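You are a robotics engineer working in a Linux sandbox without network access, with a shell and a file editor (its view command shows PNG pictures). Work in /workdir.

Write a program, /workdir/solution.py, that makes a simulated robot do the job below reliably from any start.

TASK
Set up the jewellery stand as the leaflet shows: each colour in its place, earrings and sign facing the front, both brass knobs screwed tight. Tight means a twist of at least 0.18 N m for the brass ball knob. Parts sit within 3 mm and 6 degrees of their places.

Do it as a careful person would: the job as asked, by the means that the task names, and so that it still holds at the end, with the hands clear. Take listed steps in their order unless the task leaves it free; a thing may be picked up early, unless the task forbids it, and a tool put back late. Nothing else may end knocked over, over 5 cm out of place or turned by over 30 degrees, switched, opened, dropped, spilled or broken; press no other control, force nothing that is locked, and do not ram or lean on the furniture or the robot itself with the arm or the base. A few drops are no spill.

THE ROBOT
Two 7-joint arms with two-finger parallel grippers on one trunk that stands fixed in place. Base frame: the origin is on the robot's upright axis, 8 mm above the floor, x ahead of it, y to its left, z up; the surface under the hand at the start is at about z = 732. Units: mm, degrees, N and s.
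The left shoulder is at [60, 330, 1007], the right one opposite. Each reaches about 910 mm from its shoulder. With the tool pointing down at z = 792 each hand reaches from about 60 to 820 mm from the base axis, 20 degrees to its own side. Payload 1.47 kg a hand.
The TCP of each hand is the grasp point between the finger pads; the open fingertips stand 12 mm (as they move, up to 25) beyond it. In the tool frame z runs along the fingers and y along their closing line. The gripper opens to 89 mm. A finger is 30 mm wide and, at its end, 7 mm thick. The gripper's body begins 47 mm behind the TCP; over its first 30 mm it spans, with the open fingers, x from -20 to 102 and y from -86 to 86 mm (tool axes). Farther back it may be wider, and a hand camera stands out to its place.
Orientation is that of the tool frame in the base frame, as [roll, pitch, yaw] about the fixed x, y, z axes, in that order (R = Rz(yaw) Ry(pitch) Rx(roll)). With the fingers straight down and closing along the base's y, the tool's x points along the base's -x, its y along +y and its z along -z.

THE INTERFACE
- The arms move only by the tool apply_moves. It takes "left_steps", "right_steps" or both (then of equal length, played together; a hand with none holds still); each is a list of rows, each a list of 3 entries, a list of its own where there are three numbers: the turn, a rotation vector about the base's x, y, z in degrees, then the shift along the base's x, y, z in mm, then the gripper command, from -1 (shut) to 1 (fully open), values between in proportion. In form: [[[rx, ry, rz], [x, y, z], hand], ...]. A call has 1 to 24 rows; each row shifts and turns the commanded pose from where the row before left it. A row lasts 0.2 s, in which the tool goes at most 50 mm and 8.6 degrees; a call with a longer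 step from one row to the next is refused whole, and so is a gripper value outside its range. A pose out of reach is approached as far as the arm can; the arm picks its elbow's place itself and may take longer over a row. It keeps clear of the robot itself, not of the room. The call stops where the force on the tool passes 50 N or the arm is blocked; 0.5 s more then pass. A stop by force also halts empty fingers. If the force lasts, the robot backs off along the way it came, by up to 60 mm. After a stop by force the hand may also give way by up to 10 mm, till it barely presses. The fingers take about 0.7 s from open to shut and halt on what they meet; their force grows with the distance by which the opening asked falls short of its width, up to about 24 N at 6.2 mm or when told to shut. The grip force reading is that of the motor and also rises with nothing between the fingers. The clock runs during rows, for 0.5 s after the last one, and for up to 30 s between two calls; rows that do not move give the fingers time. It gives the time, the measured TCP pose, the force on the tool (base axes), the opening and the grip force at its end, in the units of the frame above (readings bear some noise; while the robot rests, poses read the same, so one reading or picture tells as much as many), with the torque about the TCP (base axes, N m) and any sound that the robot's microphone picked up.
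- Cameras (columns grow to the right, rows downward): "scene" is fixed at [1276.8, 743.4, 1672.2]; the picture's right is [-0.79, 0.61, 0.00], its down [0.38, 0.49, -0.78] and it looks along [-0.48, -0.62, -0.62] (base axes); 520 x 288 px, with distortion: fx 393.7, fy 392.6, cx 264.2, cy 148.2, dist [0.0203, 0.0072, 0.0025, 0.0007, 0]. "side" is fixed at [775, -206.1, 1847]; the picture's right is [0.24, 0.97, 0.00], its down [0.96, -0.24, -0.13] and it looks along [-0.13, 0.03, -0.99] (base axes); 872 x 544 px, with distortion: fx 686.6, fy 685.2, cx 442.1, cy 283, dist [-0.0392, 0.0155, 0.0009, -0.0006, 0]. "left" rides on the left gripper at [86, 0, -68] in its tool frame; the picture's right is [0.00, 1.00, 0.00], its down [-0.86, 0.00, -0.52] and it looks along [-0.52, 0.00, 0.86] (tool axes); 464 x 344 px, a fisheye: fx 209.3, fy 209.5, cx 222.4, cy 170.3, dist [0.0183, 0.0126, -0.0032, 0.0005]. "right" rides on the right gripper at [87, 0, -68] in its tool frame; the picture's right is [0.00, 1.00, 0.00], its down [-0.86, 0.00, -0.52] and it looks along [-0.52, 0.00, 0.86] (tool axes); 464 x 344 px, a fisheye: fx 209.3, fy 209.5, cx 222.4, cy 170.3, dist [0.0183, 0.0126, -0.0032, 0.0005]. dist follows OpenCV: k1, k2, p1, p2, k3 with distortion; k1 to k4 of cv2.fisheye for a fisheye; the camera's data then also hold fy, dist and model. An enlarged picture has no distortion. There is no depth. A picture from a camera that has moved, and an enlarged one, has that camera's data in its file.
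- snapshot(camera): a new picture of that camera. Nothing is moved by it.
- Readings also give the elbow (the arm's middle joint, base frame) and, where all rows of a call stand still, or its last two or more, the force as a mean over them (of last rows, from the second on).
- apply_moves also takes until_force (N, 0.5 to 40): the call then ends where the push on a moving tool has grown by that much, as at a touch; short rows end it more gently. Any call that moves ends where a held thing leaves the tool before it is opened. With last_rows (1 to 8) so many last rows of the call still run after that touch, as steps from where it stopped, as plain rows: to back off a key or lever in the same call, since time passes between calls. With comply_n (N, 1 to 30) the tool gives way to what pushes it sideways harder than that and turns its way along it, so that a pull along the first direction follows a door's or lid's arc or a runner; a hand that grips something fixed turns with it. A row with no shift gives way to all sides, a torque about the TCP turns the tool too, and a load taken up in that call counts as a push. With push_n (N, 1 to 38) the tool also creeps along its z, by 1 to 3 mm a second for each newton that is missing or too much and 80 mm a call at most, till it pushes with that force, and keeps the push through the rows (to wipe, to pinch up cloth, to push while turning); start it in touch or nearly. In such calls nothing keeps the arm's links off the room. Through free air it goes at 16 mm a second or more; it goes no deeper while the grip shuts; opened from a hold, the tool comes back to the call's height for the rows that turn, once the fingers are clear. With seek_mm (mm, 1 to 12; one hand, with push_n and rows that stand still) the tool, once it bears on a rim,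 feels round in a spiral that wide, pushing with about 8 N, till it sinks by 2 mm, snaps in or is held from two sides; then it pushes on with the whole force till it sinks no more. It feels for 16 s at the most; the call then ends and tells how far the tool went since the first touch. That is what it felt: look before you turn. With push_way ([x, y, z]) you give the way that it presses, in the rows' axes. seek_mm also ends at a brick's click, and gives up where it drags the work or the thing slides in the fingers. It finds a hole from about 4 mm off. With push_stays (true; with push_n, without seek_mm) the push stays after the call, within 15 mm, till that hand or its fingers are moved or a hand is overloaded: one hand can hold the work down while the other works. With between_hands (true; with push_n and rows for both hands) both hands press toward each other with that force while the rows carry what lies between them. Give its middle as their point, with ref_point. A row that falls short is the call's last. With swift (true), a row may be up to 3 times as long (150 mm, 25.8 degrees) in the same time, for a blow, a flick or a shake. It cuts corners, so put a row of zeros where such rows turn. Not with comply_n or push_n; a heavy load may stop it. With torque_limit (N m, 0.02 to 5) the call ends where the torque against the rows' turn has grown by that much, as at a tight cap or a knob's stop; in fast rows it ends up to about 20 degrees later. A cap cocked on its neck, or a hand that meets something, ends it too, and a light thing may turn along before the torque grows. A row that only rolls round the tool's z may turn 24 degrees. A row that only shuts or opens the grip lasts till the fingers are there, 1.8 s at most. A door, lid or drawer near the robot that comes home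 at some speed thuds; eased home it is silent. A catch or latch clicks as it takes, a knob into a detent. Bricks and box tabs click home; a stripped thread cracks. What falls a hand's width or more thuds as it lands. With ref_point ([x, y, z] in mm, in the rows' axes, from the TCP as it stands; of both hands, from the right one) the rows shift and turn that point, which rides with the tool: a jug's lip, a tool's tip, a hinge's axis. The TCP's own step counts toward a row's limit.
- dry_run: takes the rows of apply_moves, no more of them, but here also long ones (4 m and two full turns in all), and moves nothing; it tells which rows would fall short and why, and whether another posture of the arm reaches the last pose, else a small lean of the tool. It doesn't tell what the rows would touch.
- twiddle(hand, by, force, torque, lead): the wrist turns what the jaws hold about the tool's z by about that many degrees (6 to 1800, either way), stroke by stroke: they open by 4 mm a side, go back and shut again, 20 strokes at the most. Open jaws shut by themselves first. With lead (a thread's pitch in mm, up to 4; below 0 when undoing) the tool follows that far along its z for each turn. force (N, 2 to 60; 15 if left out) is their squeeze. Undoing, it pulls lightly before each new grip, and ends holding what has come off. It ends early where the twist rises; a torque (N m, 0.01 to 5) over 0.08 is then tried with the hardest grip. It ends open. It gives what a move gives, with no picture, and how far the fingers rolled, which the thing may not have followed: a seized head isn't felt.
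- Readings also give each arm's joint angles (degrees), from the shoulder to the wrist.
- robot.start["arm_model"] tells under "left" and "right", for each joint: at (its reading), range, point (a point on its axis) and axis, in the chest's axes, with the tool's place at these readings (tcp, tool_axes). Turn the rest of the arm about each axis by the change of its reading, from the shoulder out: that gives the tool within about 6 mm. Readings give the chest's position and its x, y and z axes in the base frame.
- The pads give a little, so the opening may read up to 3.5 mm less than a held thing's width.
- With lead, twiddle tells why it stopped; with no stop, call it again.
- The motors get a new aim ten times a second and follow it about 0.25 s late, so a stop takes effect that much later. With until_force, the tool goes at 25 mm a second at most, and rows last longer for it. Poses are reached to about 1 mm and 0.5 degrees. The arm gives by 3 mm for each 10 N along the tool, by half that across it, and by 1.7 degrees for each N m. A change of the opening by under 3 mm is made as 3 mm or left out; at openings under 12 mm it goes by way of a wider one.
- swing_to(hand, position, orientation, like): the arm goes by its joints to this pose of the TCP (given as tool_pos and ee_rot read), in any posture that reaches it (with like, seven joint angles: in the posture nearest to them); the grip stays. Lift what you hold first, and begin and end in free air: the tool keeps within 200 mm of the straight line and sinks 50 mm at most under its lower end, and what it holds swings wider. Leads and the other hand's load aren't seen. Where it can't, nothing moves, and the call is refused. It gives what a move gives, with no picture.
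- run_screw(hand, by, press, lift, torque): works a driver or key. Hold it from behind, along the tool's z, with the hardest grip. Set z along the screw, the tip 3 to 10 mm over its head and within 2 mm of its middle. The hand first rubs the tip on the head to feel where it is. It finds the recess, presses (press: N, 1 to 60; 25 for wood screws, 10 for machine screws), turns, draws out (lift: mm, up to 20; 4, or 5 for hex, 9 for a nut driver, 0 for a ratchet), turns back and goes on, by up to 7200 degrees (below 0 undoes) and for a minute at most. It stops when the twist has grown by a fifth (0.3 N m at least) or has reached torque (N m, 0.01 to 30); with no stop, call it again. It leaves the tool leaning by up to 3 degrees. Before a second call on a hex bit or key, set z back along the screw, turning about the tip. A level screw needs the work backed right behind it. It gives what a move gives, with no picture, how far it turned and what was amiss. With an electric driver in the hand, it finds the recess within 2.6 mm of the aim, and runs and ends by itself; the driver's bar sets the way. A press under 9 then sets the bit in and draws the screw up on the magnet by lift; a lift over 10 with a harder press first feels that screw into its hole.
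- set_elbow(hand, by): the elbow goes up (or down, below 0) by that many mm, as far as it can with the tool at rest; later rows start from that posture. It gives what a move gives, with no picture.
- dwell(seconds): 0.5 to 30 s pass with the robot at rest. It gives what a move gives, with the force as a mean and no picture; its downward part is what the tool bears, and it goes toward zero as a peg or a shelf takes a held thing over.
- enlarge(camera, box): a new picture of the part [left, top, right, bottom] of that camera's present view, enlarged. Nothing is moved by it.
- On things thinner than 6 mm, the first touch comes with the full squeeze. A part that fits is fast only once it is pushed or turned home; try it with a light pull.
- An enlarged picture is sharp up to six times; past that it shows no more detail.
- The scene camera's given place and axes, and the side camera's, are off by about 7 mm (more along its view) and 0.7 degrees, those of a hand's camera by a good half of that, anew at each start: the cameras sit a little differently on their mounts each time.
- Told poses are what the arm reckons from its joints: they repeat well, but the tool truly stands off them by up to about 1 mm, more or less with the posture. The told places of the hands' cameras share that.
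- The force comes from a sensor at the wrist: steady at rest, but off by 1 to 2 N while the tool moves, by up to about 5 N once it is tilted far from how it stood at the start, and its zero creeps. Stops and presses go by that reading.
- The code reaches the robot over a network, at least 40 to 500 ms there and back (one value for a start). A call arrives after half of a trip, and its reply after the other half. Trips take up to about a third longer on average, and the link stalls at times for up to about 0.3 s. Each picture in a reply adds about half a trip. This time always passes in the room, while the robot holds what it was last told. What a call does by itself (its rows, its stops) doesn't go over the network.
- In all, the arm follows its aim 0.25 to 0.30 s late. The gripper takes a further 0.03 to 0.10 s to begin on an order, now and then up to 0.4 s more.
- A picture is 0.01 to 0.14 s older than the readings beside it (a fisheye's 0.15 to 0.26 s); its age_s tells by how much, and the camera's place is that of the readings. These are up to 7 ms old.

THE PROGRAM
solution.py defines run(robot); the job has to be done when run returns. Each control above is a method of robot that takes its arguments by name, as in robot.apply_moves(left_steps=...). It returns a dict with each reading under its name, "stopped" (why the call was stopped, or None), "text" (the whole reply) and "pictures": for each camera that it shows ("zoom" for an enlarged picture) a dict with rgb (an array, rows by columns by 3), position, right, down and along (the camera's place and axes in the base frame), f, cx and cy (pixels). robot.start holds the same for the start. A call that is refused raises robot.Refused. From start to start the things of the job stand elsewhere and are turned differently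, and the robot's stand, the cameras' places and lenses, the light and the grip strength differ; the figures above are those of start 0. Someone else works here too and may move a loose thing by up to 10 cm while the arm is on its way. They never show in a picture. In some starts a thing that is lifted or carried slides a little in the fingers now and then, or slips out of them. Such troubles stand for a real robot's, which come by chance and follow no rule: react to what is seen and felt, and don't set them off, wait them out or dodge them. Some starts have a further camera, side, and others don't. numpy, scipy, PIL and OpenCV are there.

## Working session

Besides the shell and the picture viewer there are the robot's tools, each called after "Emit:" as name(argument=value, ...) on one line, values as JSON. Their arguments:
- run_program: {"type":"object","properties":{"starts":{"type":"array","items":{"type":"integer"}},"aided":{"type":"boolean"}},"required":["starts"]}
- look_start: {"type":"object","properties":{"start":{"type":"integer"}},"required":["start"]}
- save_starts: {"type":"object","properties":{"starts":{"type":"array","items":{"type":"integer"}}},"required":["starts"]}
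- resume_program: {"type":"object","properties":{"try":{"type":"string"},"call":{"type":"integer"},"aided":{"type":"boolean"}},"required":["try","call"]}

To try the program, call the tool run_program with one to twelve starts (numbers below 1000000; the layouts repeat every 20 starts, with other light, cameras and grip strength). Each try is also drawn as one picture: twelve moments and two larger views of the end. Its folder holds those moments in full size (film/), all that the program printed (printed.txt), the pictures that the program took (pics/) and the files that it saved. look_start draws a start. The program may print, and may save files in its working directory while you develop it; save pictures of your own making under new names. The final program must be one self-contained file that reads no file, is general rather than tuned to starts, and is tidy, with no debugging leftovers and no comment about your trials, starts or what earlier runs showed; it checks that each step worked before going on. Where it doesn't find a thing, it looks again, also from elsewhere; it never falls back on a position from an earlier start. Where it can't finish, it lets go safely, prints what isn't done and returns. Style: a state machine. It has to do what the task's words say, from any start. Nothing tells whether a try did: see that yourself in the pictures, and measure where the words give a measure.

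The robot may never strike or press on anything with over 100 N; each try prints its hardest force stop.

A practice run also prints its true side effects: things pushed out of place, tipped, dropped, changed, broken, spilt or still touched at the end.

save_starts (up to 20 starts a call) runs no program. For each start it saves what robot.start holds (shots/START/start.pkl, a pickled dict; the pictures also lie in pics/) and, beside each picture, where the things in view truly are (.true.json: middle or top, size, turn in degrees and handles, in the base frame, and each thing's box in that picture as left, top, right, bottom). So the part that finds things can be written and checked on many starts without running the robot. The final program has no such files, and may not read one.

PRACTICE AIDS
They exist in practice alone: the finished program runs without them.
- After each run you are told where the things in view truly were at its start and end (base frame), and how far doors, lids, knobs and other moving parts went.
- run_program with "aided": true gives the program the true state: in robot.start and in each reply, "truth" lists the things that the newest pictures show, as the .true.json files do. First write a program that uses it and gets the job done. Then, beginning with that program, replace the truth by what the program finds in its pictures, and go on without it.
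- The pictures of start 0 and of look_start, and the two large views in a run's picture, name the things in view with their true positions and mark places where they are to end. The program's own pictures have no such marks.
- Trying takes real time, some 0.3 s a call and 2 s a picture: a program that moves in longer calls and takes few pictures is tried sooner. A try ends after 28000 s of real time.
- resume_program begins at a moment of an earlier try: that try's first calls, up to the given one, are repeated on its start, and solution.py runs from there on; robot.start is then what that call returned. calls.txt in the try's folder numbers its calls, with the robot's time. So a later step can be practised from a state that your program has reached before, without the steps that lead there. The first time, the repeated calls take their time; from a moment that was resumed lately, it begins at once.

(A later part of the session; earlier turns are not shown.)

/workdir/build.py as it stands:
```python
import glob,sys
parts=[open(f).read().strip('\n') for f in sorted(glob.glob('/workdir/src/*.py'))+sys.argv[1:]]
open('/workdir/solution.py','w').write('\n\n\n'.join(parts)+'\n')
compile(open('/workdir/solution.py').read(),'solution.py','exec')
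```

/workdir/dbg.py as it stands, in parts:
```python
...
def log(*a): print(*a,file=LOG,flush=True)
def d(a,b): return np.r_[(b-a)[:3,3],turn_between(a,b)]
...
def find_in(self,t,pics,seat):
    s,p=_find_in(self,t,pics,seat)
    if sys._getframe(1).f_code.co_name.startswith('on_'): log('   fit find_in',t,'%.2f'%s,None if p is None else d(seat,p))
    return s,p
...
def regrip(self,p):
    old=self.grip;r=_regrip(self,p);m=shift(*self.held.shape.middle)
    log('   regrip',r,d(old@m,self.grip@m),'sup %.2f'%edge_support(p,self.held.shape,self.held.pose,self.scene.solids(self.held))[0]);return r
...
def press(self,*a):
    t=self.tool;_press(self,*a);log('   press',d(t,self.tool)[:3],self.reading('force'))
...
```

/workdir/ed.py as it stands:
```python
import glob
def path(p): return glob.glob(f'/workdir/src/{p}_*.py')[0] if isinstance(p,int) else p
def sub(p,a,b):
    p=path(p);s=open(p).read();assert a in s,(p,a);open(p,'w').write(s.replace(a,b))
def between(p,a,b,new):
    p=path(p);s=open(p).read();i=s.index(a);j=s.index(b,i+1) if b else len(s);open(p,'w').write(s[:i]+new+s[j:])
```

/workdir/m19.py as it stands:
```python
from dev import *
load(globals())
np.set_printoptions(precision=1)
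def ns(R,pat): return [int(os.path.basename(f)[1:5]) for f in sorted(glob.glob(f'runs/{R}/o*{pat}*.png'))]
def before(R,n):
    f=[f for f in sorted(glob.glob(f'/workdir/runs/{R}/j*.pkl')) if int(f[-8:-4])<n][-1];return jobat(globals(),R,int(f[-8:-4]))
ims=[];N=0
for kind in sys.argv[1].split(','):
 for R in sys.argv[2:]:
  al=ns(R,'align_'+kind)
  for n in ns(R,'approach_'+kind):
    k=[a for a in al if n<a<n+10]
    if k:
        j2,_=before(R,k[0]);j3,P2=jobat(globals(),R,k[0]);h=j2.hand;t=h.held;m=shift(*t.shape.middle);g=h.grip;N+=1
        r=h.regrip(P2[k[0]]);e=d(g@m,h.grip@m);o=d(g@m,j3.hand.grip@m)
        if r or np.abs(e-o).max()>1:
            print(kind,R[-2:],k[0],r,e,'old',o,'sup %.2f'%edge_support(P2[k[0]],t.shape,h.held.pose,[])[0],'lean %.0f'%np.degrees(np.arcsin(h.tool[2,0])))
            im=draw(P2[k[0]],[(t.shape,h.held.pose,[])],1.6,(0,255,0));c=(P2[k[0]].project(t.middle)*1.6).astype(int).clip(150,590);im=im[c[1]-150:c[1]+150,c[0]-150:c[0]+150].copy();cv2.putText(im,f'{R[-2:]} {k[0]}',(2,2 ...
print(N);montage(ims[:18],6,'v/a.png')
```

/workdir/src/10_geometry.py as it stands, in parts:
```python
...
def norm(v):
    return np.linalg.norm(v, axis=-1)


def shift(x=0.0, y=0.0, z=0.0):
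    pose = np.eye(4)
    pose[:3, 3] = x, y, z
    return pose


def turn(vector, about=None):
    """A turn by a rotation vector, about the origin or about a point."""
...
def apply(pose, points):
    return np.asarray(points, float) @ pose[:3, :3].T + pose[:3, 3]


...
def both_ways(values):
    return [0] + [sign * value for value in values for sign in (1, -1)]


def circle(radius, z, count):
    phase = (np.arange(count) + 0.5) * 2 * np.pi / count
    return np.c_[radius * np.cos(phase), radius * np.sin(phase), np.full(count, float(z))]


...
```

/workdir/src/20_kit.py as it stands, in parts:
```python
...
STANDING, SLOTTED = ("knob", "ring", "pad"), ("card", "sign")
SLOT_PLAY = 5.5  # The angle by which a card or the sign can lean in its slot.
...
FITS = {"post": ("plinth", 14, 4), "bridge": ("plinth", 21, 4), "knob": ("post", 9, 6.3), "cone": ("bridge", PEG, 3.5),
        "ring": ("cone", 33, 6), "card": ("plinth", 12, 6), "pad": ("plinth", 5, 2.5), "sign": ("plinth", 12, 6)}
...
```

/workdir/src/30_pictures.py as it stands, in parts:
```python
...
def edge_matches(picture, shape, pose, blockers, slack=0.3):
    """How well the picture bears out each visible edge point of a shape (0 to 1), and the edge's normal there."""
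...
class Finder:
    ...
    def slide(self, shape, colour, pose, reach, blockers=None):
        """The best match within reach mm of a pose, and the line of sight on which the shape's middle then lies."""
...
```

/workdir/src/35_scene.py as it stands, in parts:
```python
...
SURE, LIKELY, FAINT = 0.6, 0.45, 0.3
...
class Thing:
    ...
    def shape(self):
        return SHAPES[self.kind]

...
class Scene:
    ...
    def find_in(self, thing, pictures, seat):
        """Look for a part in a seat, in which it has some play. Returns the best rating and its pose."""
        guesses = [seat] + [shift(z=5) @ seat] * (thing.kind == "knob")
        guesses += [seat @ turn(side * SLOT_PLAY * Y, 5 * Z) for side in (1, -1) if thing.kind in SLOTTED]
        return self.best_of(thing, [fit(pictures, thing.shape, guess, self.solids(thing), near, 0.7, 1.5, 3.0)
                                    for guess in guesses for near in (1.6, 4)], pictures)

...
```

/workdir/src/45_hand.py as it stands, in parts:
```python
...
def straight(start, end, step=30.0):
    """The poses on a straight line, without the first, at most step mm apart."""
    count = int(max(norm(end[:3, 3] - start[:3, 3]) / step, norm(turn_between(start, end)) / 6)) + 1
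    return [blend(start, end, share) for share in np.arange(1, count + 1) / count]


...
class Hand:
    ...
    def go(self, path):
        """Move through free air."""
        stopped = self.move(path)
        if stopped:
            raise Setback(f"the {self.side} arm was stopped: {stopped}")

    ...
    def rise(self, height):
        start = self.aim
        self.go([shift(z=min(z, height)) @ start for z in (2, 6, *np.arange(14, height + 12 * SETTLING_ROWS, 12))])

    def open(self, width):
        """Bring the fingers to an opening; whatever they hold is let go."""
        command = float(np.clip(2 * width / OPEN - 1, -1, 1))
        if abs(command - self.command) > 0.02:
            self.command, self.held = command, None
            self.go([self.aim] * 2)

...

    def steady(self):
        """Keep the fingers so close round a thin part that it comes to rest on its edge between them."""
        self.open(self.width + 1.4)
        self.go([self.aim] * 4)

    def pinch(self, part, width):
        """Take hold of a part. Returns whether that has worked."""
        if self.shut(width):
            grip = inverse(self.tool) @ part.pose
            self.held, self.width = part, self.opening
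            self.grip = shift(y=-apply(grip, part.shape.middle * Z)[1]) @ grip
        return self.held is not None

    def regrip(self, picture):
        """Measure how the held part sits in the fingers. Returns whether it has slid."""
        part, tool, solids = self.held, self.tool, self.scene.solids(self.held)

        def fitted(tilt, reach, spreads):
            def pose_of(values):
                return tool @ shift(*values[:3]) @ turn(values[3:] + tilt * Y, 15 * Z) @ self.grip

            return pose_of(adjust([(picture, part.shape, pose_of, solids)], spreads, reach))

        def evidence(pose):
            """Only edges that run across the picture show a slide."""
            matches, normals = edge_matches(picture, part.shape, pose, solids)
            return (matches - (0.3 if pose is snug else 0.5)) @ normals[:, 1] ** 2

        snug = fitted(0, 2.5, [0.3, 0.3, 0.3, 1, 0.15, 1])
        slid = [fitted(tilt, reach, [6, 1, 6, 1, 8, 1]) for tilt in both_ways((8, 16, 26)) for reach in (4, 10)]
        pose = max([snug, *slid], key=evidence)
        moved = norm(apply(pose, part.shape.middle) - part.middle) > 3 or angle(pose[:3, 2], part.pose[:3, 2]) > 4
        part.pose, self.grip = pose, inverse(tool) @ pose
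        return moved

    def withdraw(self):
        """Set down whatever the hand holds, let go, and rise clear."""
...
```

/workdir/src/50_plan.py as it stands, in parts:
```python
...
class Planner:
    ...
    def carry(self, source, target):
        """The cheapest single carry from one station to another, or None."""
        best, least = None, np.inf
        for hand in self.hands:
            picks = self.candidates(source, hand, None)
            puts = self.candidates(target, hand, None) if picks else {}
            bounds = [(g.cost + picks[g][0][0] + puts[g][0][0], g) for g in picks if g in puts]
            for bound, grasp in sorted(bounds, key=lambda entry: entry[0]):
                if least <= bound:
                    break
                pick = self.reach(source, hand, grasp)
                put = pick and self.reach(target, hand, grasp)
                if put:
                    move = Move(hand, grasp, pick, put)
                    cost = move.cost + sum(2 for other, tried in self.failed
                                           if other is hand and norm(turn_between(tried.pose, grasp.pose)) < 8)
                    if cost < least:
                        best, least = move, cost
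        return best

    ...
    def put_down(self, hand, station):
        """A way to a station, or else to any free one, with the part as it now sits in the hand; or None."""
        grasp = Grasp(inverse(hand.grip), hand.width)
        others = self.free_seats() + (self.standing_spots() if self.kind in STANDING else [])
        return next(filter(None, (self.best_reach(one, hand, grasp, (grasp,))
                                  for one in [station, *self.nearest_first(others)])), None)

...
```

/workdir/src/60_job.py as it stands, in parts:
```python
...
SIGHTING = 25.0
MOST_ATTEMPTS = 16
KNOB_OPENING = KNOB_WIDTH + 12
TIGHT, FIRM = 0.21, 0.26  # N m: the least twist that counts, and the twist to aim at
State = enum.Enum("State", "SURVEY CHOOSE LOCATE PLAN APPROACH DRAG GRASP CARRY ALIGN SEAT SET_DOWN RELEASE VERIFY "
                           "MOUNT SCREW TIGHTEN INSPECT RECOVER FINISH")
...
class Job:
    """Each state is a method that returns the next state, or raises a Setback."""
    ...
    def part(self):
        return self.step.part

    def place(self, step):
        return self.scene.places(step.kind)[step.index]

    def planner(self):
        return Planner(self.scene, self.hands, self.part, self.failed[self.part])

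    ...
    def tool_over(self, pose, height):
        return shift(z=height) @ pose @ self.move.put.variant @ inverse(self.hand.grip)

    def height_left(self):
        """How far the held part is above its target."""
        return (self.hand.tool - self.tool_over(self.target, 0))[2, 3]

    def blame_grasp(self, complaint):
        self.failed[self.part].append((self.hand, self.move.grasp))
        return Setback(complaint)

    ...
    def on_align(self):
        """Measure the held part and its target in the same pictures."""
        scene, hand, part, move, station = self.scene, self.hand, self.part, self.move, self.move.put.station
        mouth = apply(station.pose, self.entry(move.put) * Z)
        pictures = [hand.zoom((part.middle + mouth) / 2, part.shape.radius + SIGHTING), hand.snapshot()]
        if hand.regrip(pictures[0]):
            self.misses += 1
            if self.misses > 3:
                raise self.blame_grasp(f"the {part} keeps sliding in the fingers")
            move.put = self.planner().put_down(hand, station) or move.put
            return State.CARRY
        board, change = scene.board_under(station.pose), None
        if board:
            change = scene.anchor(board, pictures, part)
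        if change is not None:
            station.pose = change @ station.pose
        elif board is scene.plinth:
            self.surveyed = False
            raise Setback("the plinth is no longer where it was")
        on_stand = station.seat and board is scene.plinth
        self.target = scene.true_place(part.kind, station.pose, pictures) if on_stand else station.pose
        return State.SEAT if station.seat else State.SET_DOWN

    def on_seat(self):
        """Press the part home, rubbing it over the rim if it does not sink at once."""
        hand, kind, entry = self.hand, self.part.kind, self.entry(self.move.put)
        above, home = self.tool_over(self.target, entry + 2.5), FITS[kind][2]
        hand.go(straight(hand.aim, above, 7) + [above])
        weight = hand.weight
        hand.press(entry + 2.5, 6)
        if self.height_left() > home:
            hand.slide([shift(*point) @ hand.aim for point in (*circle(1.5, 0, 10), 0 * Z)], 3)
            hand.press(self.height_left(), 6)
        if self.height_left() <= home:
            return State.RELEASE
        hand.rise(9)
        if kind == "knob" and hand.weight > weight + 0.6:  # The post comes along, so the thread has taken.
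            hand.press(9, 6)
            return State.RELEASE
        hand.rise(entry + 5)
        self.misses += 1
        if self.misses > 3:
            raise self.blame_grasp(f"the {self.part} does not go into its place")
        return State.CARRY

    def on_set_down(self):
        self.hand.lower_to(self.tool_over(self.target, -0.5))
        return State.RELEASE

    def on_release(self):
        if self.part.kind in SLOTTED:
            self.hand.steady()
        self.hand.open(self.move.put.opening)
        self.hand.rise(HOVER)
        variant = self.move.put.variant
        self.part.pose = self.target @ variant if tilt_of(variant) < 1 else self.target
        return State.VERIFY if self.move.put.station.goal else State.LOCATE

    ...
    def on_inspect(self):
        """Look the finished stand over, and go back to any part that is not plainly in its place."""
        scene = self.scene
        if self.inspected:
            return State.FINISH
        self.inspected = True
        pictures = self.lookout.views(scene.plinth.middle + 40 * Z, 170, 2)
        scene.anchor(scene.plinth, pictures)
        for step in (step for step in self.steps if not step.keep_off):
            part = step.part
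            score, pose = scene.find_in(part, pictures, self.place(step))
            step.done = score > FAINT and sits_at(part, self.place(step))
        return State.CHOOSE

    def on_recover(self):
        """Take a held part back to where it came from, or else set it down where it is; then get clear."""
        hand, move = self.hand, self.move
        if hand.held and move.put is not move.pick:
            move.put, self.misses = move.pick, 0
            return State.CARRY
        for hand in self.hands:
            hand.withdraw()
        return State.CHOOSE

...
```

View /workdir/v/a.png

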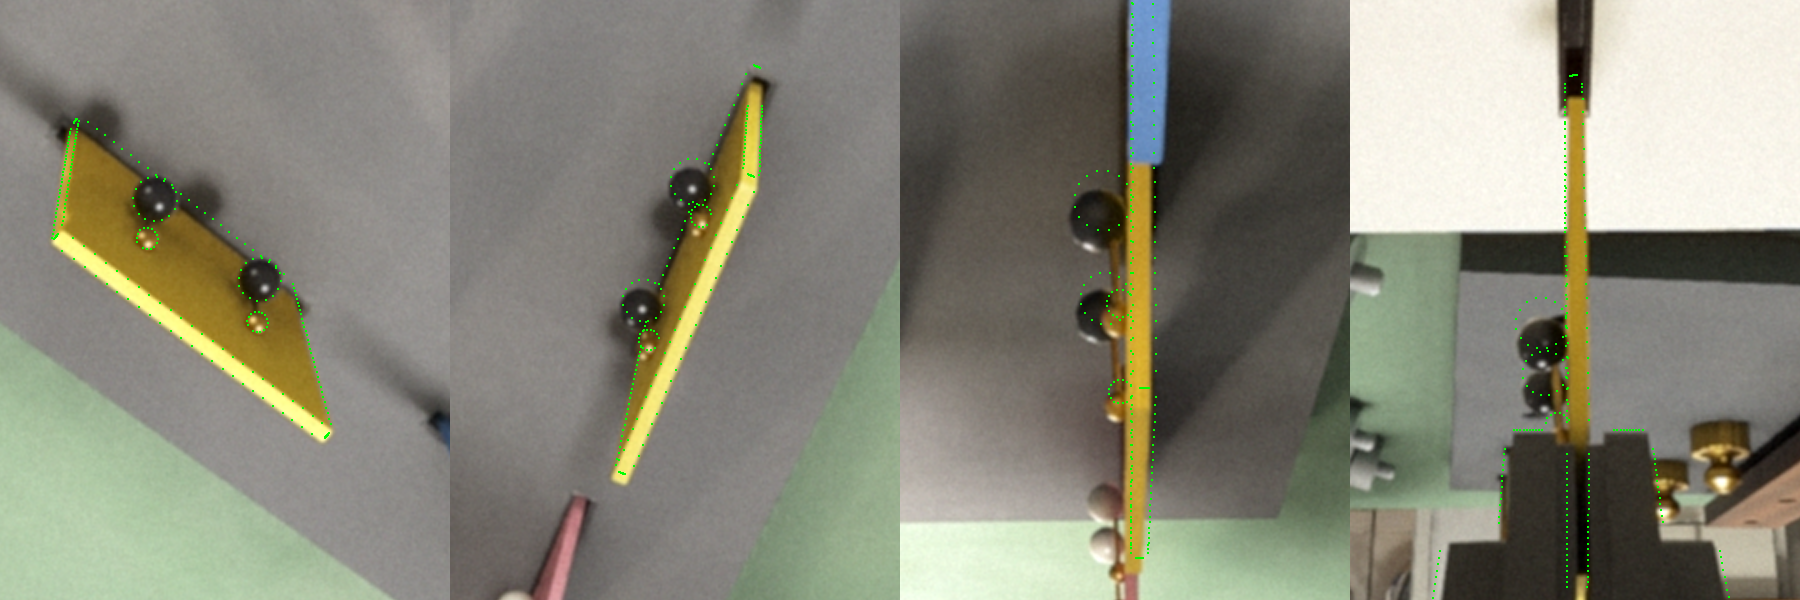

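```bash
cd /workdir && export OMP_NUM_THREADS=1 OPENBLAS_NUM_THREADS=1 && python3 - <<'E'
from ed import *
sub('m19.py',"        r=h.regrip","        Hand.tool=P2[k[0]].tool\n        r=h.regrip")
E
python3 m19.py post,bridge,knob,cone,ring,pad,sign 025_start50 025_start45 026_start42 026_start47 026_start56
```

```text
post 50 70 False [-0.4 -0.1 -0.2  0.3 -0.   0.3] old [-0.4  0.6  0.   0.3 -0.   1.9] sup 0.82 lean 0
post 45 70 False [-0.1  0.1  0.2 -0.4 -0.1  0. ] old [-3.1  0.3  2.  -0.7 -0.6 -0.2] sup 0.84 lean 0
cone 45 250 False [ 0.5 -0.1 -0.4 -0.6  0.2 -0. ] old [-0.2 -0.6  0.  -0.6  1.3 -0. ] sup 0.70 lean 0
cone 45 269 False [ 0.3  0.   0.3  0.1 -0.1 -0.4] old [-0.7  0.   0.7  0.1  0.1 -0.5] sup 0.65 lean -43
cone 45 307 False [ 0.4  0.4  0.4 -0.1 -0.  -0.8] old [ 0.9  0.3 -0.8  0.2 -0.9 -1.1] sup 0.54 lean -43
pad 45 505 False [ 0.3  0.2 -0.2 -0.8 -0.  -0.1] old [  4.    0.   -1.8  -0.3 -14.5   0.3] sup 0.86 lean 19
pad 45 527 False [ 0.2  0.2 -0.1 -1.2  0.  -0.3] old [  3.8   0.   -2.   -0.6 -14.5   0.2] sup 0.86 lean 19
pad 45 567 False [ 0.3 -0.  -0.3  0.1 -0.1  0.2] old [-0.   0.3 -0.   0.9 -1.7  0.9] sup 0.86 lean 19
pad 42 309 False [-0.2  0.1 -1.  -0.4 -0.  -0.1] old [-0.9 -0.6 -0.2 -0.2 -1.5 -0. ] sup 0.80 lean 13
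pad 42 330 True [ 7.   0.1 -9.8  0.   2.6  0.1] old [ 0.6 -0.1  1.  -0.2  7.5 -0.1] sup 0.61 lean -43
pad 42 351 False [ 0.5 -0.1 -0.7  0.3 -0.1  0.4] old [-0.3 -0.2 -0.1 -0.3 -1.4 -0. ] sup 0.81 lean 13
pad 42 370 False [-0.1  0.  -1.  -0.3 -0.   0.7] old [-0.7 -0.5 -0.2 -0.5 -1.6  0.2] sup 0.80 lean 13
pad 42 390 True [ 8.8 -1.2 -7.5 -0.5 11.5 -0.1] old [ 0.7 -0.2  1.1 -0.3  7.6  0.1] sup 0.61 lean -43
pad 42 430 False [ 0.   0.  -0.8  0.  -0.1 -0.2] old [-0.1 -0.7 -0.   0.6 -1.3  0.2] sup 0.80 lean 13
pad 42 449 False [ 1.1  0.2 -0.2 -0.5  0.1  0. ] old [ 1.9  0.2 -0.7 -0.4 -1.   0.1] sup 0.84 lean 49
pad 42 466 False [ 0.6  0.1 -0.8 -0.2  0.1 -0.2] old [-0.1  0.2 -0.  -1.3 -0.8 -1. ] sup 0.87 lean 19
pad 47 215 False [-0.6 -0.1  1.4  0.5 -3.9  0.4] old [ 0.8 -0.4  0.5  1.8 -4.   1.2] sup 0.85 lean 31
pad 56 216 False [ 1.1  0.  -0.4 -0.2  0.  -0.2] old [ 0.6  0.5  0.3 -2.6  0.5 -1.7] sup 0.81 lean 25
pad 56 235 False [ 0.4 -0.1 -0.8  0.2 -0.   0.2] old [-0.5  0.  -0.1  0.2 -1.5  0.2] sup 0.79 lean 13
pad 56 254 False [ 0.6 -0.  -0.8 -0.1 -0.1 -0.2] old [ 0.1  0.4  0.  -0.9 -1.3 -0.4] sup 0.70 lean 7
sign 47 295 True [18.1 -0.7  5.9  1.9 28.4 -1.5] old [ 0.5  0.3 -0.2 -0.  -0.6 -0. ] sup 0.77 lean -19
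sign 47 337 True [ 5.2 -0.2 -2.8  0.7  4.9 -1.1] old [-0.2 -0.1 -0.1  0.  -0.3  0.1] sup 0.85 lean 19
sign 56 273 False [ 0.  -0.3  0.   1.3 -0.  -1.1] old [ 14.8  -0.5  -3.7   1.  -11.1  -1.1] sup 0.62 lean -7
sign 56 449 True [13.8  0.8  2.2  0.4 30.3 -1.2] old [13.2  1.1  1.6 -0.2  1.5 -0.4] sup 0.77 lean 7
56
```

View /workdir/v/a.png

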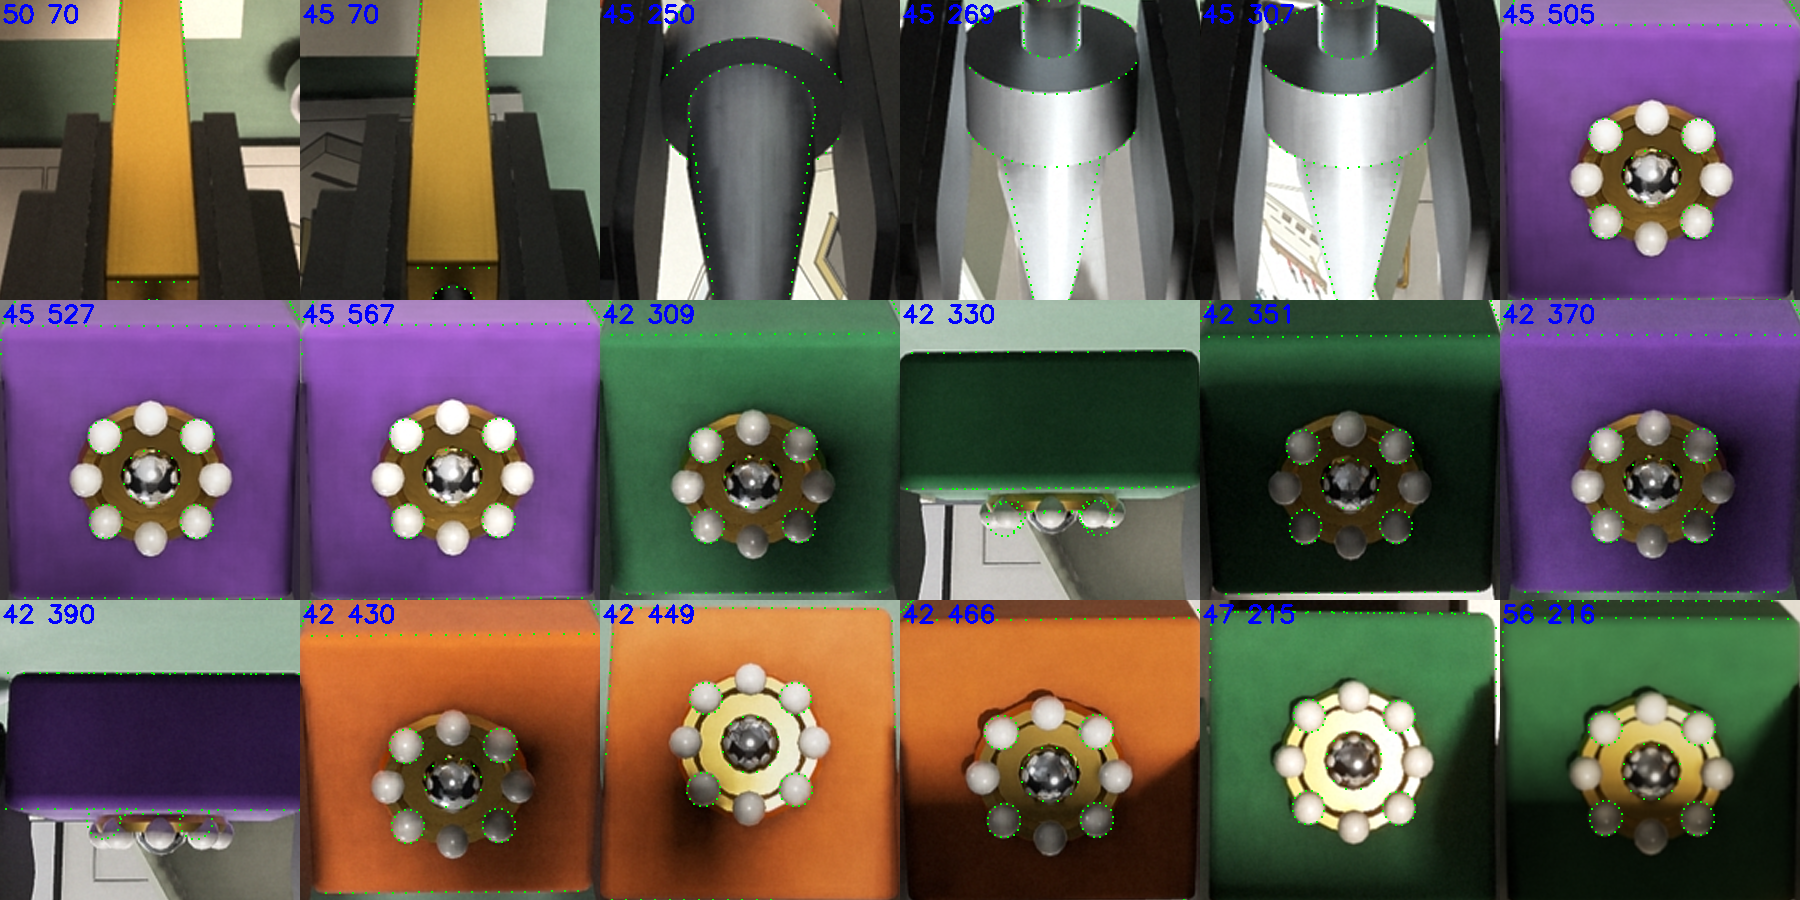

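```bash
cd /workdir && grep -A8 -E "^(32[0-9]|38[0-9]) grasp_pad" runs/026_start42/log.txt | cut -c1-130
```

```text
326 grasp_pad0 39.9 26.2 [ 0.   0.3 -0.1] 0s
   regrip True [ 0.6 -0.1  1.1 -0.2  7.5 -0.1] sup 0.81
331 align_pad0 0s
   regrip False [ 0.2 -0.2 -0.2  0.6 -0.5  0.6] sup 0.70
335 set_down_pad0 0s
342 locate_pad0 green pad [ 516.4 -497.   754.3] tilt 0 [-0.  -1.8  0. ] 2s
342 plan_pad0 right cost 1.2  goal lean 13/13 tilt 0 56 56 0s
   fit on_approach pad [ 0.4  0.7  0.  -0.  -0.   0.1] sup [79.] free [-0.  -0.3  0.9 -0.3 -0.5 -0.2]
349 grasp_pad0 39.9 26.8 [0.3 0.  0.1] 0s
--
386 grasp_pad1 39.9 26.7 [ 0.  -0.1  0.3] 0s
   regrip True [ 0.6 -0.2  1.1 -0.3  7.6  0.1] sup 0.83
391 align_pad1 0s
   regrip False [ 0.  -0.1 -0.   0.2 -0.   0.3] sup 0.77
   call 395 apply_moves stopped in row 7 (right hand): the force on the tool changed by as much as was asked; the commanded pose n
395 set_down_pad1 0s
402 locate_pad1 purple pad [ 516.3 -498.5  754.3] tilt 0 [ 0.4 -3.3  0. ] 3s
402 plan_pad1 right cost 1.9  goal lean 13/13 tilt 0 56 56 0s
   fit on_approach pad [ 0.1  0.6  0.   0.  -0.   0.1] sup [84.] free [-0.1 -0.3  1.1  0.3  0.3 -0. ]
```

```bash
cd /workdir && export OMP_NUM_THREADS=1 OPENBLAS_NUM_THREADS=1 && python3 - <<'E'
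from ed import *
between(45,"        def evidence(pose):","        moved = norm(",'''        def evidence(pose):
            """Only edges that run across the picture speak for a slide, and a long slide needs more of them."""
            matches, normals = edge_matches(picture, part.shape, pose, solids)
            way = norm(apply(pose, part.shape.cloud) - apply(snug, part.shape.cloud)).max()
            doubt = np.interp(way, [0, 1.5, 30], [0, 0.2, 0.45])
            return (matches + 0.3 - 2 * doubt) @ normals[:, 1] ** 2 - (1 - matches).sum()

        snug = fitted(0, 2.5, [0.3, 0.3, 0.3, 1, 0.15, 1])
        slid = [fitted(tilt, reach, [6, 1, 6, 1, 8, 1]) for tilt in both_ways((8, 16, 26)) for reach in (4, 10)]
        pose = max([snug, *slid], key=evidence)
''')
E
python3 m19.py post,bridge,knob,cone,ring,pad,sign,card 025_start50 025_start45 026_start42 026_start47 026_start56 | grep True;python3 m19.py bridge 025_start26
```

```text
sign 47 337 True [ 3.5 -0.3 -3.7  0.3  1.6 -0.6] old [-0.2 -0.1 -0.1  0.  -0.3  0.1] sup 0.91 lean 19
sign 56 449 True [15.5  0.7 -1.4  0.2 21.5 -0.9] old [13.2  1.1  1.6 -0.2  1.5 -0.4] sup 0.76 lean 7
card 42 181 True [-3.9 -0.1 -3.5 -0.5 -7.1  0.4] old [ 2.5 -0.4 -1.5 -0.7 -0.3  0.4] sup 0.85 lean -31
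card 47 52 True [-4.1 -0.1  0.3 -0.2 -1.6 -0.3] old [-3.3 -0.2  1.6 -0.1 -0.1 -0.3] sup 0.82 lean -25
card 47 91 True [ 6.   0.1 -1.   0.  -0.3  0.2] old [7.3 0.4 0.  0.  1.6 0.2] sup 0.85 lean 0
card 56 52 True [ 4.9 -0.2 -0.8 -0.2  0.   0.3] old [ 3.2 -0.7 -0.7 -0.2  1.1  0.3] sup 0.86 lean -13
card 56 136 True [ 0.6 -0.2 -3.   0.1 -2.5  0.3] old [-0.9  0.1 -0.   0.  -1.6  0.5] sup 0.86 lean 0
bridge 26 279 True [-2.3  0.7 12.2  0.2 -9.7  0.9] old [-2.4  1.  12.4  0.2 -9.7  0.9] sup 0.70 lean 7
2
```

```bash
cd /workdir && export OMP_NUM_THREADS=1 OPENBLAS_NUM_THREADS=1 && python3 - <<'E'
from ed import *
between(45,"    def steady(self):","    def pinch(",'''    def steady(self, tool):
        """Loosen the hold on a plate, and keep the fingers so close round it that it comes to rest on its edge."""
        self.go([shift(z=2) @ self.aim] * 2)
        self.open(self.width + 6)
        for _ in range(2):
            self.go(straight(self.aim, tool) + [tool])
        self.open(self.width + 1)
        self.go([self.aim] * 4)

''')
sub(60,"            self.hand.steady()\n","            self.hand.steady(self.tool_over(self.target, max(1.0, self.height_left())))\n")
between(60,"    def on_recover(self):","        for hand in self.hands:\n            hand.withdraw()\n        return State.CHOOSE",'''    def on_recover(self):
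        """Take a held part back to where it came from, or else set it down where it is; then get clear."""
        hand, move = self.hand, self.move
        if hand.held and move.pick:
            move.put, move.pick, self.misses = move.pick, None, 0
            return State.CARRY
''')
between(60,"    def on_seat(self):","    def on_set_down",'''    def on_seat(self):
        """Press the part home, rubbing it over the rim if it does not sink at once."""
        hand, kind, entry = self.hand, self.part.kind, self.entry(self.move.put)
        above, home = self.tool_over(self.target, entry + 2.5), FITS[kind][2]
        hand.go(straight(hand.aim, above, 7) + [above])
        weight = hand.weight
        hand.press(entry + 2.5, 6)
        if self.height_left() > home:
            hand.slide([shift(*point) @ hand.aim for point in (*circle(1.5, 0, 10), 0 * Z)], 3)
            hand.press(self.height_left(), 6)
        self.misses += 1
        if self.height_left() <= home or (kind in SLOTTED and self.misses >= MOST_MISSES):
            return State.RELEASE
        hand.rise(9)
        if kind == "knob" and hand.weight > weight + 0.6:  # The post comes along, so the thread has taken.
            hand.press(9, 6)
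            return State.RELEASE
        hand.rise(entry + 5)
        if self.misses >= MOST_MISSES:
            raise self.blame_grasp(f"the {self.part} does not go into its place")
        return State.CARRY

''')
sub(60,'''            if self.misses > 3:
                raise self.blame_grasp(f"the {part} keeps sliding in the fingers")
            move.put = self.planner().put_down(hand, station) or move.put
            return State.CARRY
''','''            move.put = self.planner().put_down(hand, station) or move.put
            return State.CARRY
''')
sub(60,"        if hand.regrip(pictures[0]):\n","        if hand.regrip(pictures[0]) and self.misses < MOST_MISSES:\n")
sub(60,"MOST_ATTEMPTS = 16\n","MOST_ATTEMPTS, MOST_MISSES = 16, 4\n")
sub(35,'''        guesses += [seat @ turn(side * SLOT_PLAY * Y, 5 * Z) for side in (1, -1) if thing.kind in SLOTTED]
''','''        for side in (1, -1) * (thing.kind in SLOTTED):
            guesses += [seat @ turn(side * SLOT_PLAY * Y, 5 * Z), seat @ shift(0, 4 * side, 6) @ turn(12 * side * X)]
''')
sub(60,"score, pose = scene.find_in(part, pictures, self.place(step))\n            step.done = score > FAINT and","score = scene.find_in(part, pictures, self.place(step))[0]\n            step.done = score > FAINT and")
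E
cat > x.py <<'E'
ONLY=('card','sign')
_judge=Job.judge
def judge(self,o):
    r=_judge(self,o)
    if self.step.done and self.step.kind in SLOTTED and self.step.attempts<2+(self.step.kind=='sign'): self.step.done=False;return State.PLAN
    return r
Job.judge=judge
_steady=Hand.steady
def steady(self,t):
    _steady(self,t);log('   steady',self.opening,d(t,self.tool))
Hand.steady=steady
_ver=Job.on_verify
def on_verify(self):
    r=_ver(self);T=self.hand.link.readings.get('truth') or []
    T=T.get('things',[]) if isinstance(T,dict) else T
    log('   truth',[(t['name'],t['tilt'],t['centre']) for t in T if self.part.colour in t['name'] or 'sign' in t['name']]);return r
Job.on_verify=on_verify
E
python3 build.py dbg.py x.py
```

```text
(no output)
```

Emit:
run_program(starts=[42,51,56,47], aided=true)

```text
start 42: the program ran to its end; ended at 885 s after 466 calls; force stops 0; side effects: none; picture: runs/028_start42/film.png
truly, at the start (base frame, mm): cream display plinth middle [734.0, -105.0, 756.0], turned 88.0 degrees; square brass post middle [639.0, -594.0, 802.0], turned 76.0 degrees; square brass post middle [653.0, -535.0, 802.0], turned 76.0 degrees; walnut bridge middle [791.0, -512.0, 774.0], turned 76.0 degrees; grey ring cone middle [591.0, -394.0, 754.0], turned -139.0 degrees; wide gold ring middle [719.0, 178.0, 764.0], turned 88.0 degrees; pink earring card middle [662.0, 317.0, 781.0], turned 88.0 degrees; green brooch pad middle [795.0, 223.0, 771.0], turned 88.0 degrees; grey ring cone middle [583.0, -494.0, 770.0], turned 179.0 degrees; wide red ring middle [707.0, 219.0, 764.0], turned 91.0 degrees; blue earring card middle [654.0, 141.0, 781.0], turned 88.0 degrees; purple brooch pad middle [798.0, 308.0, 771.0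], turned 88.0 degrees; grey ring cone middle [651.0, -296.0, 770.0], turned 12.0 degrees; wide teal ring middle [698.0, 115.0, 764.0], turned 131.0 degrees; yellow earring card middle [658.0, 229.0, 781.0], turned 88.0 degrees; orange brooch pad middle [791.0, 138.0, 771.0], turned 88.0 degrees
truly, at the end (base frame, mm): cream display plinth middle [734.0, -105.0, 756.0], turned 87.0 degrees; square brass post middle [639.0, -594.0, 802.0], turned 76.0 degrees; square brass post middle [653.0, -535.0, 802.0], turned 76.0 degrees; walnut bridge middle [791.0, -512.0, 774.0], turned 76.0 degrees; grey ring cone middle [591.0, -394.0, 754.0], turned -139.0 degrees; wide gold ring middle [719.0, 178.0, 764.0], turned 88.0 degrees; pink earring card middle [731.0, -180.0, 787.0], turned 87.0 degrees; green brooch pad middle [795.0, 223.0, 771.0], turned 88.0 degrees; grey ring cone middle [583.0, -494.0, 770.0], turned 179.0 degrees; wide red ring middle [707.0, 219.0, 764.0], turned 91.0 degrees; blue earring card middle [736.0, -105.0, 787.0], turned 87.0 degrees; purple brooch pad middle [798.0, 308.0, 771.0], turned 88.0 degrees; grey ring cone middle [651.0, -296.0, 770.0], turned 12.0 degrees; wide teal ring middle [698.0, 115.0, 764.0], turned 131.0 degrees; yellow earring card middle [738.0, -30.0, 787.0], turned 87.0 degrees; orange brooch pad middle [791.0, 138.0, 771.0], turned 88.0 degrees
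The stand is set up.
real 946 s, cpu 102 s

start 51: the program ran to its end; ended at 925 s after 416 calls; force stops 0; side effects: none; picture: runs/028_start51/film.png
truly, at the start (base frame, mm): cream display plinth middle [641.0, -117.0, 756.0], turned -106.0 degrees; square brass post middle [488.0, -549.0, 803.0], turned 67.0 degrees; square brass post middle [512.0, -494.0, 803.0], turned 67.0 degrees; walnut bridge middle [652.0, -495.0, 774.0], turned 67.0 degrees; grey ring cone middle [431.0, -443.0, 754.0], turned 55.0 degrees; wide gold ring middle [740.0, 142.0, 764.0], turned 75.0 degrees; pink earring card middle [714.0, 290.0, 781.0], turned 75.0 degrees; green brooch pad middle [819.0, 186.0, 772.0], turned 48.0 degrees; grey ring cone middle [414.0, -500.0, 754.0], turned 9.0 degrees; wide red ring middle [754.0, 193.0, 764.0], turned 75.0 degrees; blue earring card middle [669.0, 120.0, 781.0], turned 75.0 degrees; purple brooch pad middle [846.0, 252.0, 772.0], turned 75.0 degrees; grey ring cone middle [515.0, -282.0, 754.0], turned -133.0 degrees; wide teal ring middle [727.0, 92.0, 764.0], turned 75.0 degrees; yellow earring card middle [692.0, 205.0, 781.0], turned 75.0 degrees; orange brooch pad middle [802.0, 88.0, 772.0], turned 75.0 degrees
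truly, at the end (base frame, mm): cream display plinth middle [641.0, -117.0, 756.0], turned -106.0 degrees; square brass post middle [488.0, -549.0, 803.0], turned 67.0 degrees; square brass post middle [512.0, -494.0, 803.0], turned 67.0 degrees; walnut bridge middle [652.0, -495.0, 774.0], turned 67.0 degrees; grey ring cone middle [431.0, -443.0, 754.0], turned 55.0 degrees; wide gold ring middle [740.0, 142.0, 764.0], turned 75.0 degrees; pink earring card middle [664.0, -46.0, 787.0], turned -106.0 degrees; green brooch pad middle [819.0, 186.0, 772.0], turned 48.0 degrees; grey ring cone middle [414.0, -500.0, 754.0], turned 9.0 degrees; wide red ring middle [754.0, 193.0, 764.0], turned 75.0 degrees; blue earring card middle [639.0, -116.0, 787.0], turned -106.0 degrees; purple brooch pad middle [846.0, 252.0, 772.0], turned 75.0 degrees; grey ring cone middle [515.0, -282.0, 754.0], turned -133.0 degrees; wide teal ring middle [727.0, 92.0, 764.0], turned 75.0 degrees; yellow earring card middle [618.0, -188.0, 787.0], turned -106.0 degrees; orange brooch pad middle [802.0, 88.0, 772.0], turned 75.0 degrees
card 1: the pink card has slipped out of the fingers
sign 1: the black sign has slipped out of the fingers
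sign 1: no grip takes the black sign to its place for now
sign 1: no grip takes the black sign to its place for now
sign 1: no grip takes the black sign to its place for now
sign 1: no grip takes the black sign to its place for now
sign 1: no grip takes the black sign to its place for now
sign 1: no grip takes the black sign to its place for now
sign 1: no grip takes the black sign to its place for now
Not done: sign 1
real 1106 s, cpu 258 s

start 56: the program ran to its end; ended at 2726 s after 655 calls; force stops 0; side effects: none; picture: runs/028_start56/film.png
truly, at the start (base frame, mm): cream display plinth middle [677.0, 51.0, 744.0], turned 88.0 degrees; square brass post middle [603.0, -408.0, 790.0], turned 91.0 degrees; square brass post middle [603.0, -348.0, 790.0], turned 91.0 degrees; walnut bridge middle [731.0, -292.0, 762.0], turned 91.0 degrees; grey ring cone middle [524.0, -408.0, 758.0], turned 157.0 degrees; wide gold ring middle [660.0, 334.0, 752.0], turned 88.0 degrees; pink earring card middle [602.0, 472.0, 769.0], turned 88.0 degrees; green brooch pad middle [742.0, 390.0, 759.0], turned 110.0 degrees; grey ring cone middle [529.0, -335.0, 758.0], turned 103.0 degrees; wide red ring middle [662.0, 386.0, 752.0], turned 88.0 degrees; blue earring card middle [596.0, 296.0, 769.0], turned 88.0 degrees; purple brooch pad middle [739.0, 464.0, 759.0], turned 88.0 degrees; grey ring cone middle [585.0, -113.0, 751.0], turned -19.0 degrees; wide teal ring middle [658.0, 282.0, 752.0], turned 88.0 degrees; yellow earring card middle [599.0, 384.0, 769.0], turned 88.0 degrees; orange brooch pad middle [732.0, 294.0, 759.0], turned 88.0 degrees
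truly, at the end (base frame, mm): cream display plinth middle [677.0, 51.0, 744.0], turned 88.0 degrees; square brass post middle [603.0, -408.0, 790.0], turned 91.0 degrees; square brass post middle [603.0, -348.0, 790.0], turned 91.0 degrees; walnut bridge middle [731.0, -292.0, 762.0], turned 91.0 degrees; grey ring cone middle [524.0, -408.0, 758.0], turned 157.0 degrees; wide gold ring middle [660.0, 335.0, 752.0], turned 88.0 degrees; pink earring card middle [677.0, -25.0, 780.0], turned 90.0 degrees; green brooch pad middle [742.0, 390.0, 759.0], turned 110.0 degrees; grey ring cone middle [529.0, -335.0, 758.0], turned 103.0 degrees; wide red ring middle [662.0, 387.0, 752.0], turned 88.0 degrees; blue earring card middle [670.0, 51.0, 775.0], turned 88.0 degrees; purple brooch pad middle [739.0, 465.0, 759.0], turned 88.0 degrees; grey ring cone middle [585.0, -113.0, 751.0], turned -18.0 degrees; wide teal ring middle [657.0, 283.0, 752.0], turned 88.0 degrees; yellow earring card middle [634.0, -9.0, 760.0], turned -88.0 degrees; orange brooch pad middle [732.0, 295.0, 759.0], turned 88.0 degrees
card 1: no grip takes the pink card to its place for now
clearing away the pink card: the pink card is no longer where it was
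clearing away the pink card: the pink card is no longer where it was
clearing away the pink card: the pink card is no longer where it was
clearing away the pink card: the pink card is no longer where it was
card 2: the blue card has slipped out of the fingers
card 2: the fingers have not shut on the blue card
card 3: no grip takes the yellow card to its place for now
card 1: too many attempts
Not done: card 1, card 3, sign 1
real 3681 s, cpu 1637 s

start 47: the program ran to its end; ended at 487 s after 263 calls; force stops 0; side effects: none; picture: runs/028_start47/film.png
truly, at the start (base frame, mm): cream display plinth middle [687.0, -4.0, 752.0], turned 87.0 degrees; square brass post middle [641.0, -459.0, 799.0], turned 91.0 degrees; square brass post middle [640.0, -399.0, 799.0], turned 91.0 degrees; walnut bridge middle [768.0, -342.0, 770.0], turned 91.0 degrees; grey ring cone middle [639.0, -339.0, 774.0], turned 91.0 degrees; wide gold ring middle [681.0, 284.0, 760.0], turned 91.0 degrees; pink earring card middle [616.0, 419.0, 777.0], turned 91.0 degrees; green brooch pad middle [755.0, 333.0, 768.0], turned 91.0 degrees; grey ring cone middle [589.0, -395.0, 767.0], turned 95.0 degrees; wide red ring middle [680.0, 336.0, 760.0], turned 91.0 degrees; blue earring card middle [619.0, 243.0, 777.0], turned 91.0 degrees; purple brooch pad middle [753.0, 418.0, 768.0], turned 91.0 degrees; grey ring cone middle [685.0, -549.0, 750.0], turned -125.0 degrees; wide teal ring middle [667.0, 231.0, 760.0], turned -17.0 degrees; yellow earring card middle [618.0, 331.0, 777.0], turned 91.0 degrees; orange brooch pad middle [756.0, 248.0, 768.0], turned 91.0 degrees
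truly, at the end (base frame, mm): cream display plinth middle [687.0, -4.0, 752.0], turned 87.0 degrees; square brass post middle [641.0, -459.0, 799.0], turned 91.0 degrees; square brass post middle [640.0, -399.0, 799.0], turned 91.0 degrees; walnut bridge middle [768.0, -342.0, 770.0], turned 91.0 degrees; grey ring cone middle [639.0, -339.0, 774.0], turned 91.0 degrees; wide gold ring middle [682.0, 284.0, 760.0], turned 91.0 degrees; pink earring card middle [685.0, -79.0, 783.0], turned 87.0 degrees; green brooch pad middle [755.0, 333.0, 768.0], turned 91.0 degrees; grey ring cone middle [589.0, -395.0, 767.0], turned 95.0 degrees; wide red ring middle [681.0, 336.0, 760.0], turned 91.0 degrees; blue earring card middle [688.0, -4.0, 783.0], turned 87.0 degrees; purple brooch pad middle [754.0, 418.0, 768.0], turned 91.0 degrees; grey ring cone middle [685.0, -549.0, 750.0], turned -125.0 degrees; wide teal ring middle [667.0, 231.0, 760.0], turned -17.0 degrees; yellow earring card middle [688.0, 71.0, 783.0], turned 87.0 degrees; orange brooch pad middle [756.0, 248.0, 768.0], turned 91.0 degrees
The stand is set up.
real 553 s, cpu 78 s
```

```bash
cd /workdir && for s in 42 47 51; do echo == $s; grep -E "steady|truth|seat_|regrip True|SETBACK|  call" runs/028_start$s/log.txt | sed -e "s/('[a-z]* [a-z]* card', //; s/ earring//" -e 's/  */ /g' | cut -c1-100 | awk '/seat_/{printf "\n%s %s %s %s %s %s",$1,$2,$3,$4,$5,$6;next}{printf " |%s",$0}' | cut -c1-200 ; done
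```

```text
== 42

55 seat_card0 RELEASE [ 0.9 0.2 | steady 3.9 [ 0.5 -0. -0.1 -0. -0. -0.1]
80 seat_card0 RELEASE [ 1.1 -0.1 | steady 3.9 [ 0. -0.6 0.6 0. 0.2 -0. ] | truth [6, [733.0, -179.0, 787.0])]
105 seat_card0 RELEASE [ 0.8 0.1 | steady 2.7 [-0.5 0.3 0.1 -0.2 -0.2 -0.4] | truth [6, [733.0, -180.0, 787.0])]
130 seat_card0 RELEASE [ 1.3 0.3 | steady 2.7 [ 0. 0. 0.6 0.3 -0.1 0.1] | truth [6, [733.0, -179.0, 787.0])]
155 seat_card0 RELEASE [ 0.6 0.2 | steady 2.7 [-0.1 0.1 0.5 0. -0.3 -0.2] | truth [6, [728.0, -180.0, 787.0])]
180 seat_card0 RELEASE [ 0.5 -0. | steady 3.9 [-0.1 -0. 0.2 0.1 0.1 -0.1] | truth [6, [733.0, -180.0, 787.0])]
205 seat_card0 RELEASE [ 0.4 -0.5 | steady 3.9 [ 0.1 0.3 0.6 -0.2 -0. 0.3] | truth [6, [727.0, -180.0, 787.0])]
230 seat_card0 RELEASE [ 0.5 -0.1 | steady 3.9 [-0.3 -0.3 0.5 -0.1 -0.3 0.3] | truth [0, [730.0, -180.0, 787.0])]
256 seat_card1 RELEASE [ 0.5 -0.2 | steady 3.9 [ 0.2 -0. 0.2 0. -0.2 -0. ] | truth [6, [736.0, -105.0, 787.0])]
281 seat_card1 RELEASE [ 0.7 -0.3 | steady 2.7 [ 0.9 0.2 -0.1 -0.1 -0. 0. ] | truth [0, [734.0, -105.0, 787.0])]
306 seat_card2 RELEASE [ 1.1 0.5 | steady 3.9 [-0. -0.5 0.3 0.2 -0.1 -0.2] | truth [1, [736.0, -30.0, 787.0])]
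331 seat_card2 RELEASE [ 0.7 0.3 | steady 3.9 [-0.2 -0.2 0.3 0.2 -0. -0.1] | truth [6, [734.0, -29.0, 787.0])]
356 seat_card2 RELEASE [ 1.1 -0.1 | steady 3.9 [-0. 0.5 0.9 0.1 -0.1 -0.1] | truth [0, [737.0, -30.0, 787.0])]
381 seat_sign0 RELEASE [ 0. -0.5 | steady 58.8 [-0.4 0.3 0.5 -0. -0.1 0. ] | truth []
404 seat_sign0 RELEASE [ 0.1 0. | steady 58.8 [ 0.2 0. -0.1 -0. 0.1 -0.1] | truth []
426 seat_sign0 RELEASE [-0.5 -0.1 -0.7 | steady 59.1 [ 0.2 -0.6 -0. 0.3 0.1 0.1] | truth []
451 seat_sign0 RELEASE [-0.1 -0.7 -0.9 | steady 58.8 [ 0.1 0.4 0.7 0.2 -0.2 -0.1] | truth []
== 47

56 seat_card0 RELEASE [ 1.2 0.2 | steady 4.0 [ 0.5 -1. 0.1 -0. -0. -0.1] | truth [0, [683.0, -79.0, 783.0])]
78 seat_card0 RELEASE [ 0.6 -0.1 | steady 3.6 [ 0.4 -0.3 -0.3 -0.2 -0.1 0.1] | truth [2, [681.0, -79.0, 783.0])]
109 seat_card1 RELEASE [ 0.9 0.4 | steady 4.0 [ 0.1 0.4 0. -0.2 0.1 0.2] | truth [6, [684.0, -4.0, 783.0])]
135 seat_card1 RELEASE [ 0.5 -0.1 | steady 4.0 [-0.2 0.2 0.1 -0. -0.4 -0.2] | truth [0, [687.0, -4.0, 783.0])]
160 seat_card2 RELEASE [ 0.5 0.2 | steady 4.0 [ 0.2 -0.2 -0.3 0.1 0.1 0.2] | truth [6, [693.0, 71.0, 783.0])]
185 seat_card2 RELEASE [ 0.6 -0.1 | steady 2.9 [-0.1 -0.1 0.2 -0. -0.2 -0.1] | truth [4, [688.0, 71.0, 783.0])]
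210 seat_sign0 RELEASE [ 0.4 -0.2 | steady 58.8 [-1. 0.2 -0.3 -0.1 -0.4 0.1] | truth []
229 seat_sign0 RELEASE [ 0.1 0.1 | steady 58.8 [ 0.3 -0.7 0. 0.2 0.1 0. ] | truth []
248 seat_sign0 RELEASE [ 0. 0.2 | steady 58.8 [-0.3 0.1 -0.2 -0.1 -0.2 -0.2] | truth []
== 51

57 seat_card2 RELEASE [ 0.7 0.1 | steady 4.1 [-0.2 0.7 0.4 0.1 -0.2 0.3] | truth [6, [618.0, -188.0, 787.0])]
83 seat_card2 RELEASE [ 0.6 0.5 | steady 4.1 [ 0.1 0.3 -0. 0. 0.1 0. ] | truth [6, [618.0, -188.0, 787.0])]
109 seat_card2 RELEASE [ 1. 0.1 | steady 3.2 [-0.3 0.4 0.4 0.2 0.1 -0.2] | truth [3, [619.0, -188.0, 787.0])]
143 seat_card1 RELEASE [ 0.5 -0.1 | steady 4.1 [-0.1 -0.4 0. 0.1 0.2 -0.1] | truth [6, [639.0, -117.0, 787.0])]
168 seat_card1 RELEASE [ 1.4 0.5 | steady 4.1 [ 0. -0.4 -0. 0. 0.1 -0.2] | truth [6, [639.0, -116.0, 787.0])]
193 seat_card1 RELEASE [ 0.7 0. | steady 4.1 [-0.6 -0.5 0.4 0.1 0.1 -0.2] | truth [0, [642.0, -117.0, 787.0])]
220 seat_card0 RELEASE [ 0.3 -0. | steady 4.1 [-0.2 -0.2 0. 0.1 0.2 -0.2] | truth [1, [662.0, -45.0, 787.0])]
245 seat_card0 RELEASE [ 1.1 0. | steady 4.1 [ 0.1 -0.3 0.1 0.2 0.1 0.2] | truth [6, [666.0, -46.0, 787.0])] | call 265 apply_moves stopped in row 6 (right hand): the held thing left the tool; the com
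282 seat_card0 RELEASE [ 0.9 -0.2 | steady 2.7 [ 0. -0.3 0.1 0. -0.4 -0.3] | truth [6, [660.0, -44.0, 787.0])]
307 seat_card0 RELEASE [ 0.8 -0. | steady 4.1 [ 0.4 0.3 -0. -0.1 -0.1 0.4] | truth [6, [660.0, -44.0, 787.0])]
332 seat_card0 RELEASE [ 0.7 0.7 | steady 4.1 [ 0.4 -0. -0.1 0.2 -0.2 0.1] | truth [6, [660.0, -44.0, 787.0])]
357 seat_card0 RELEASE [ 1. 0.6 | steady 4.1 [-0.1 0.1 -0.2 -0.6 -0.1 0.4] | truth [2, [664.0, -46.0, 787.0])] | call 378 apply_moves stopped in row 8 (left hand): the held thing left the tool; the co
```

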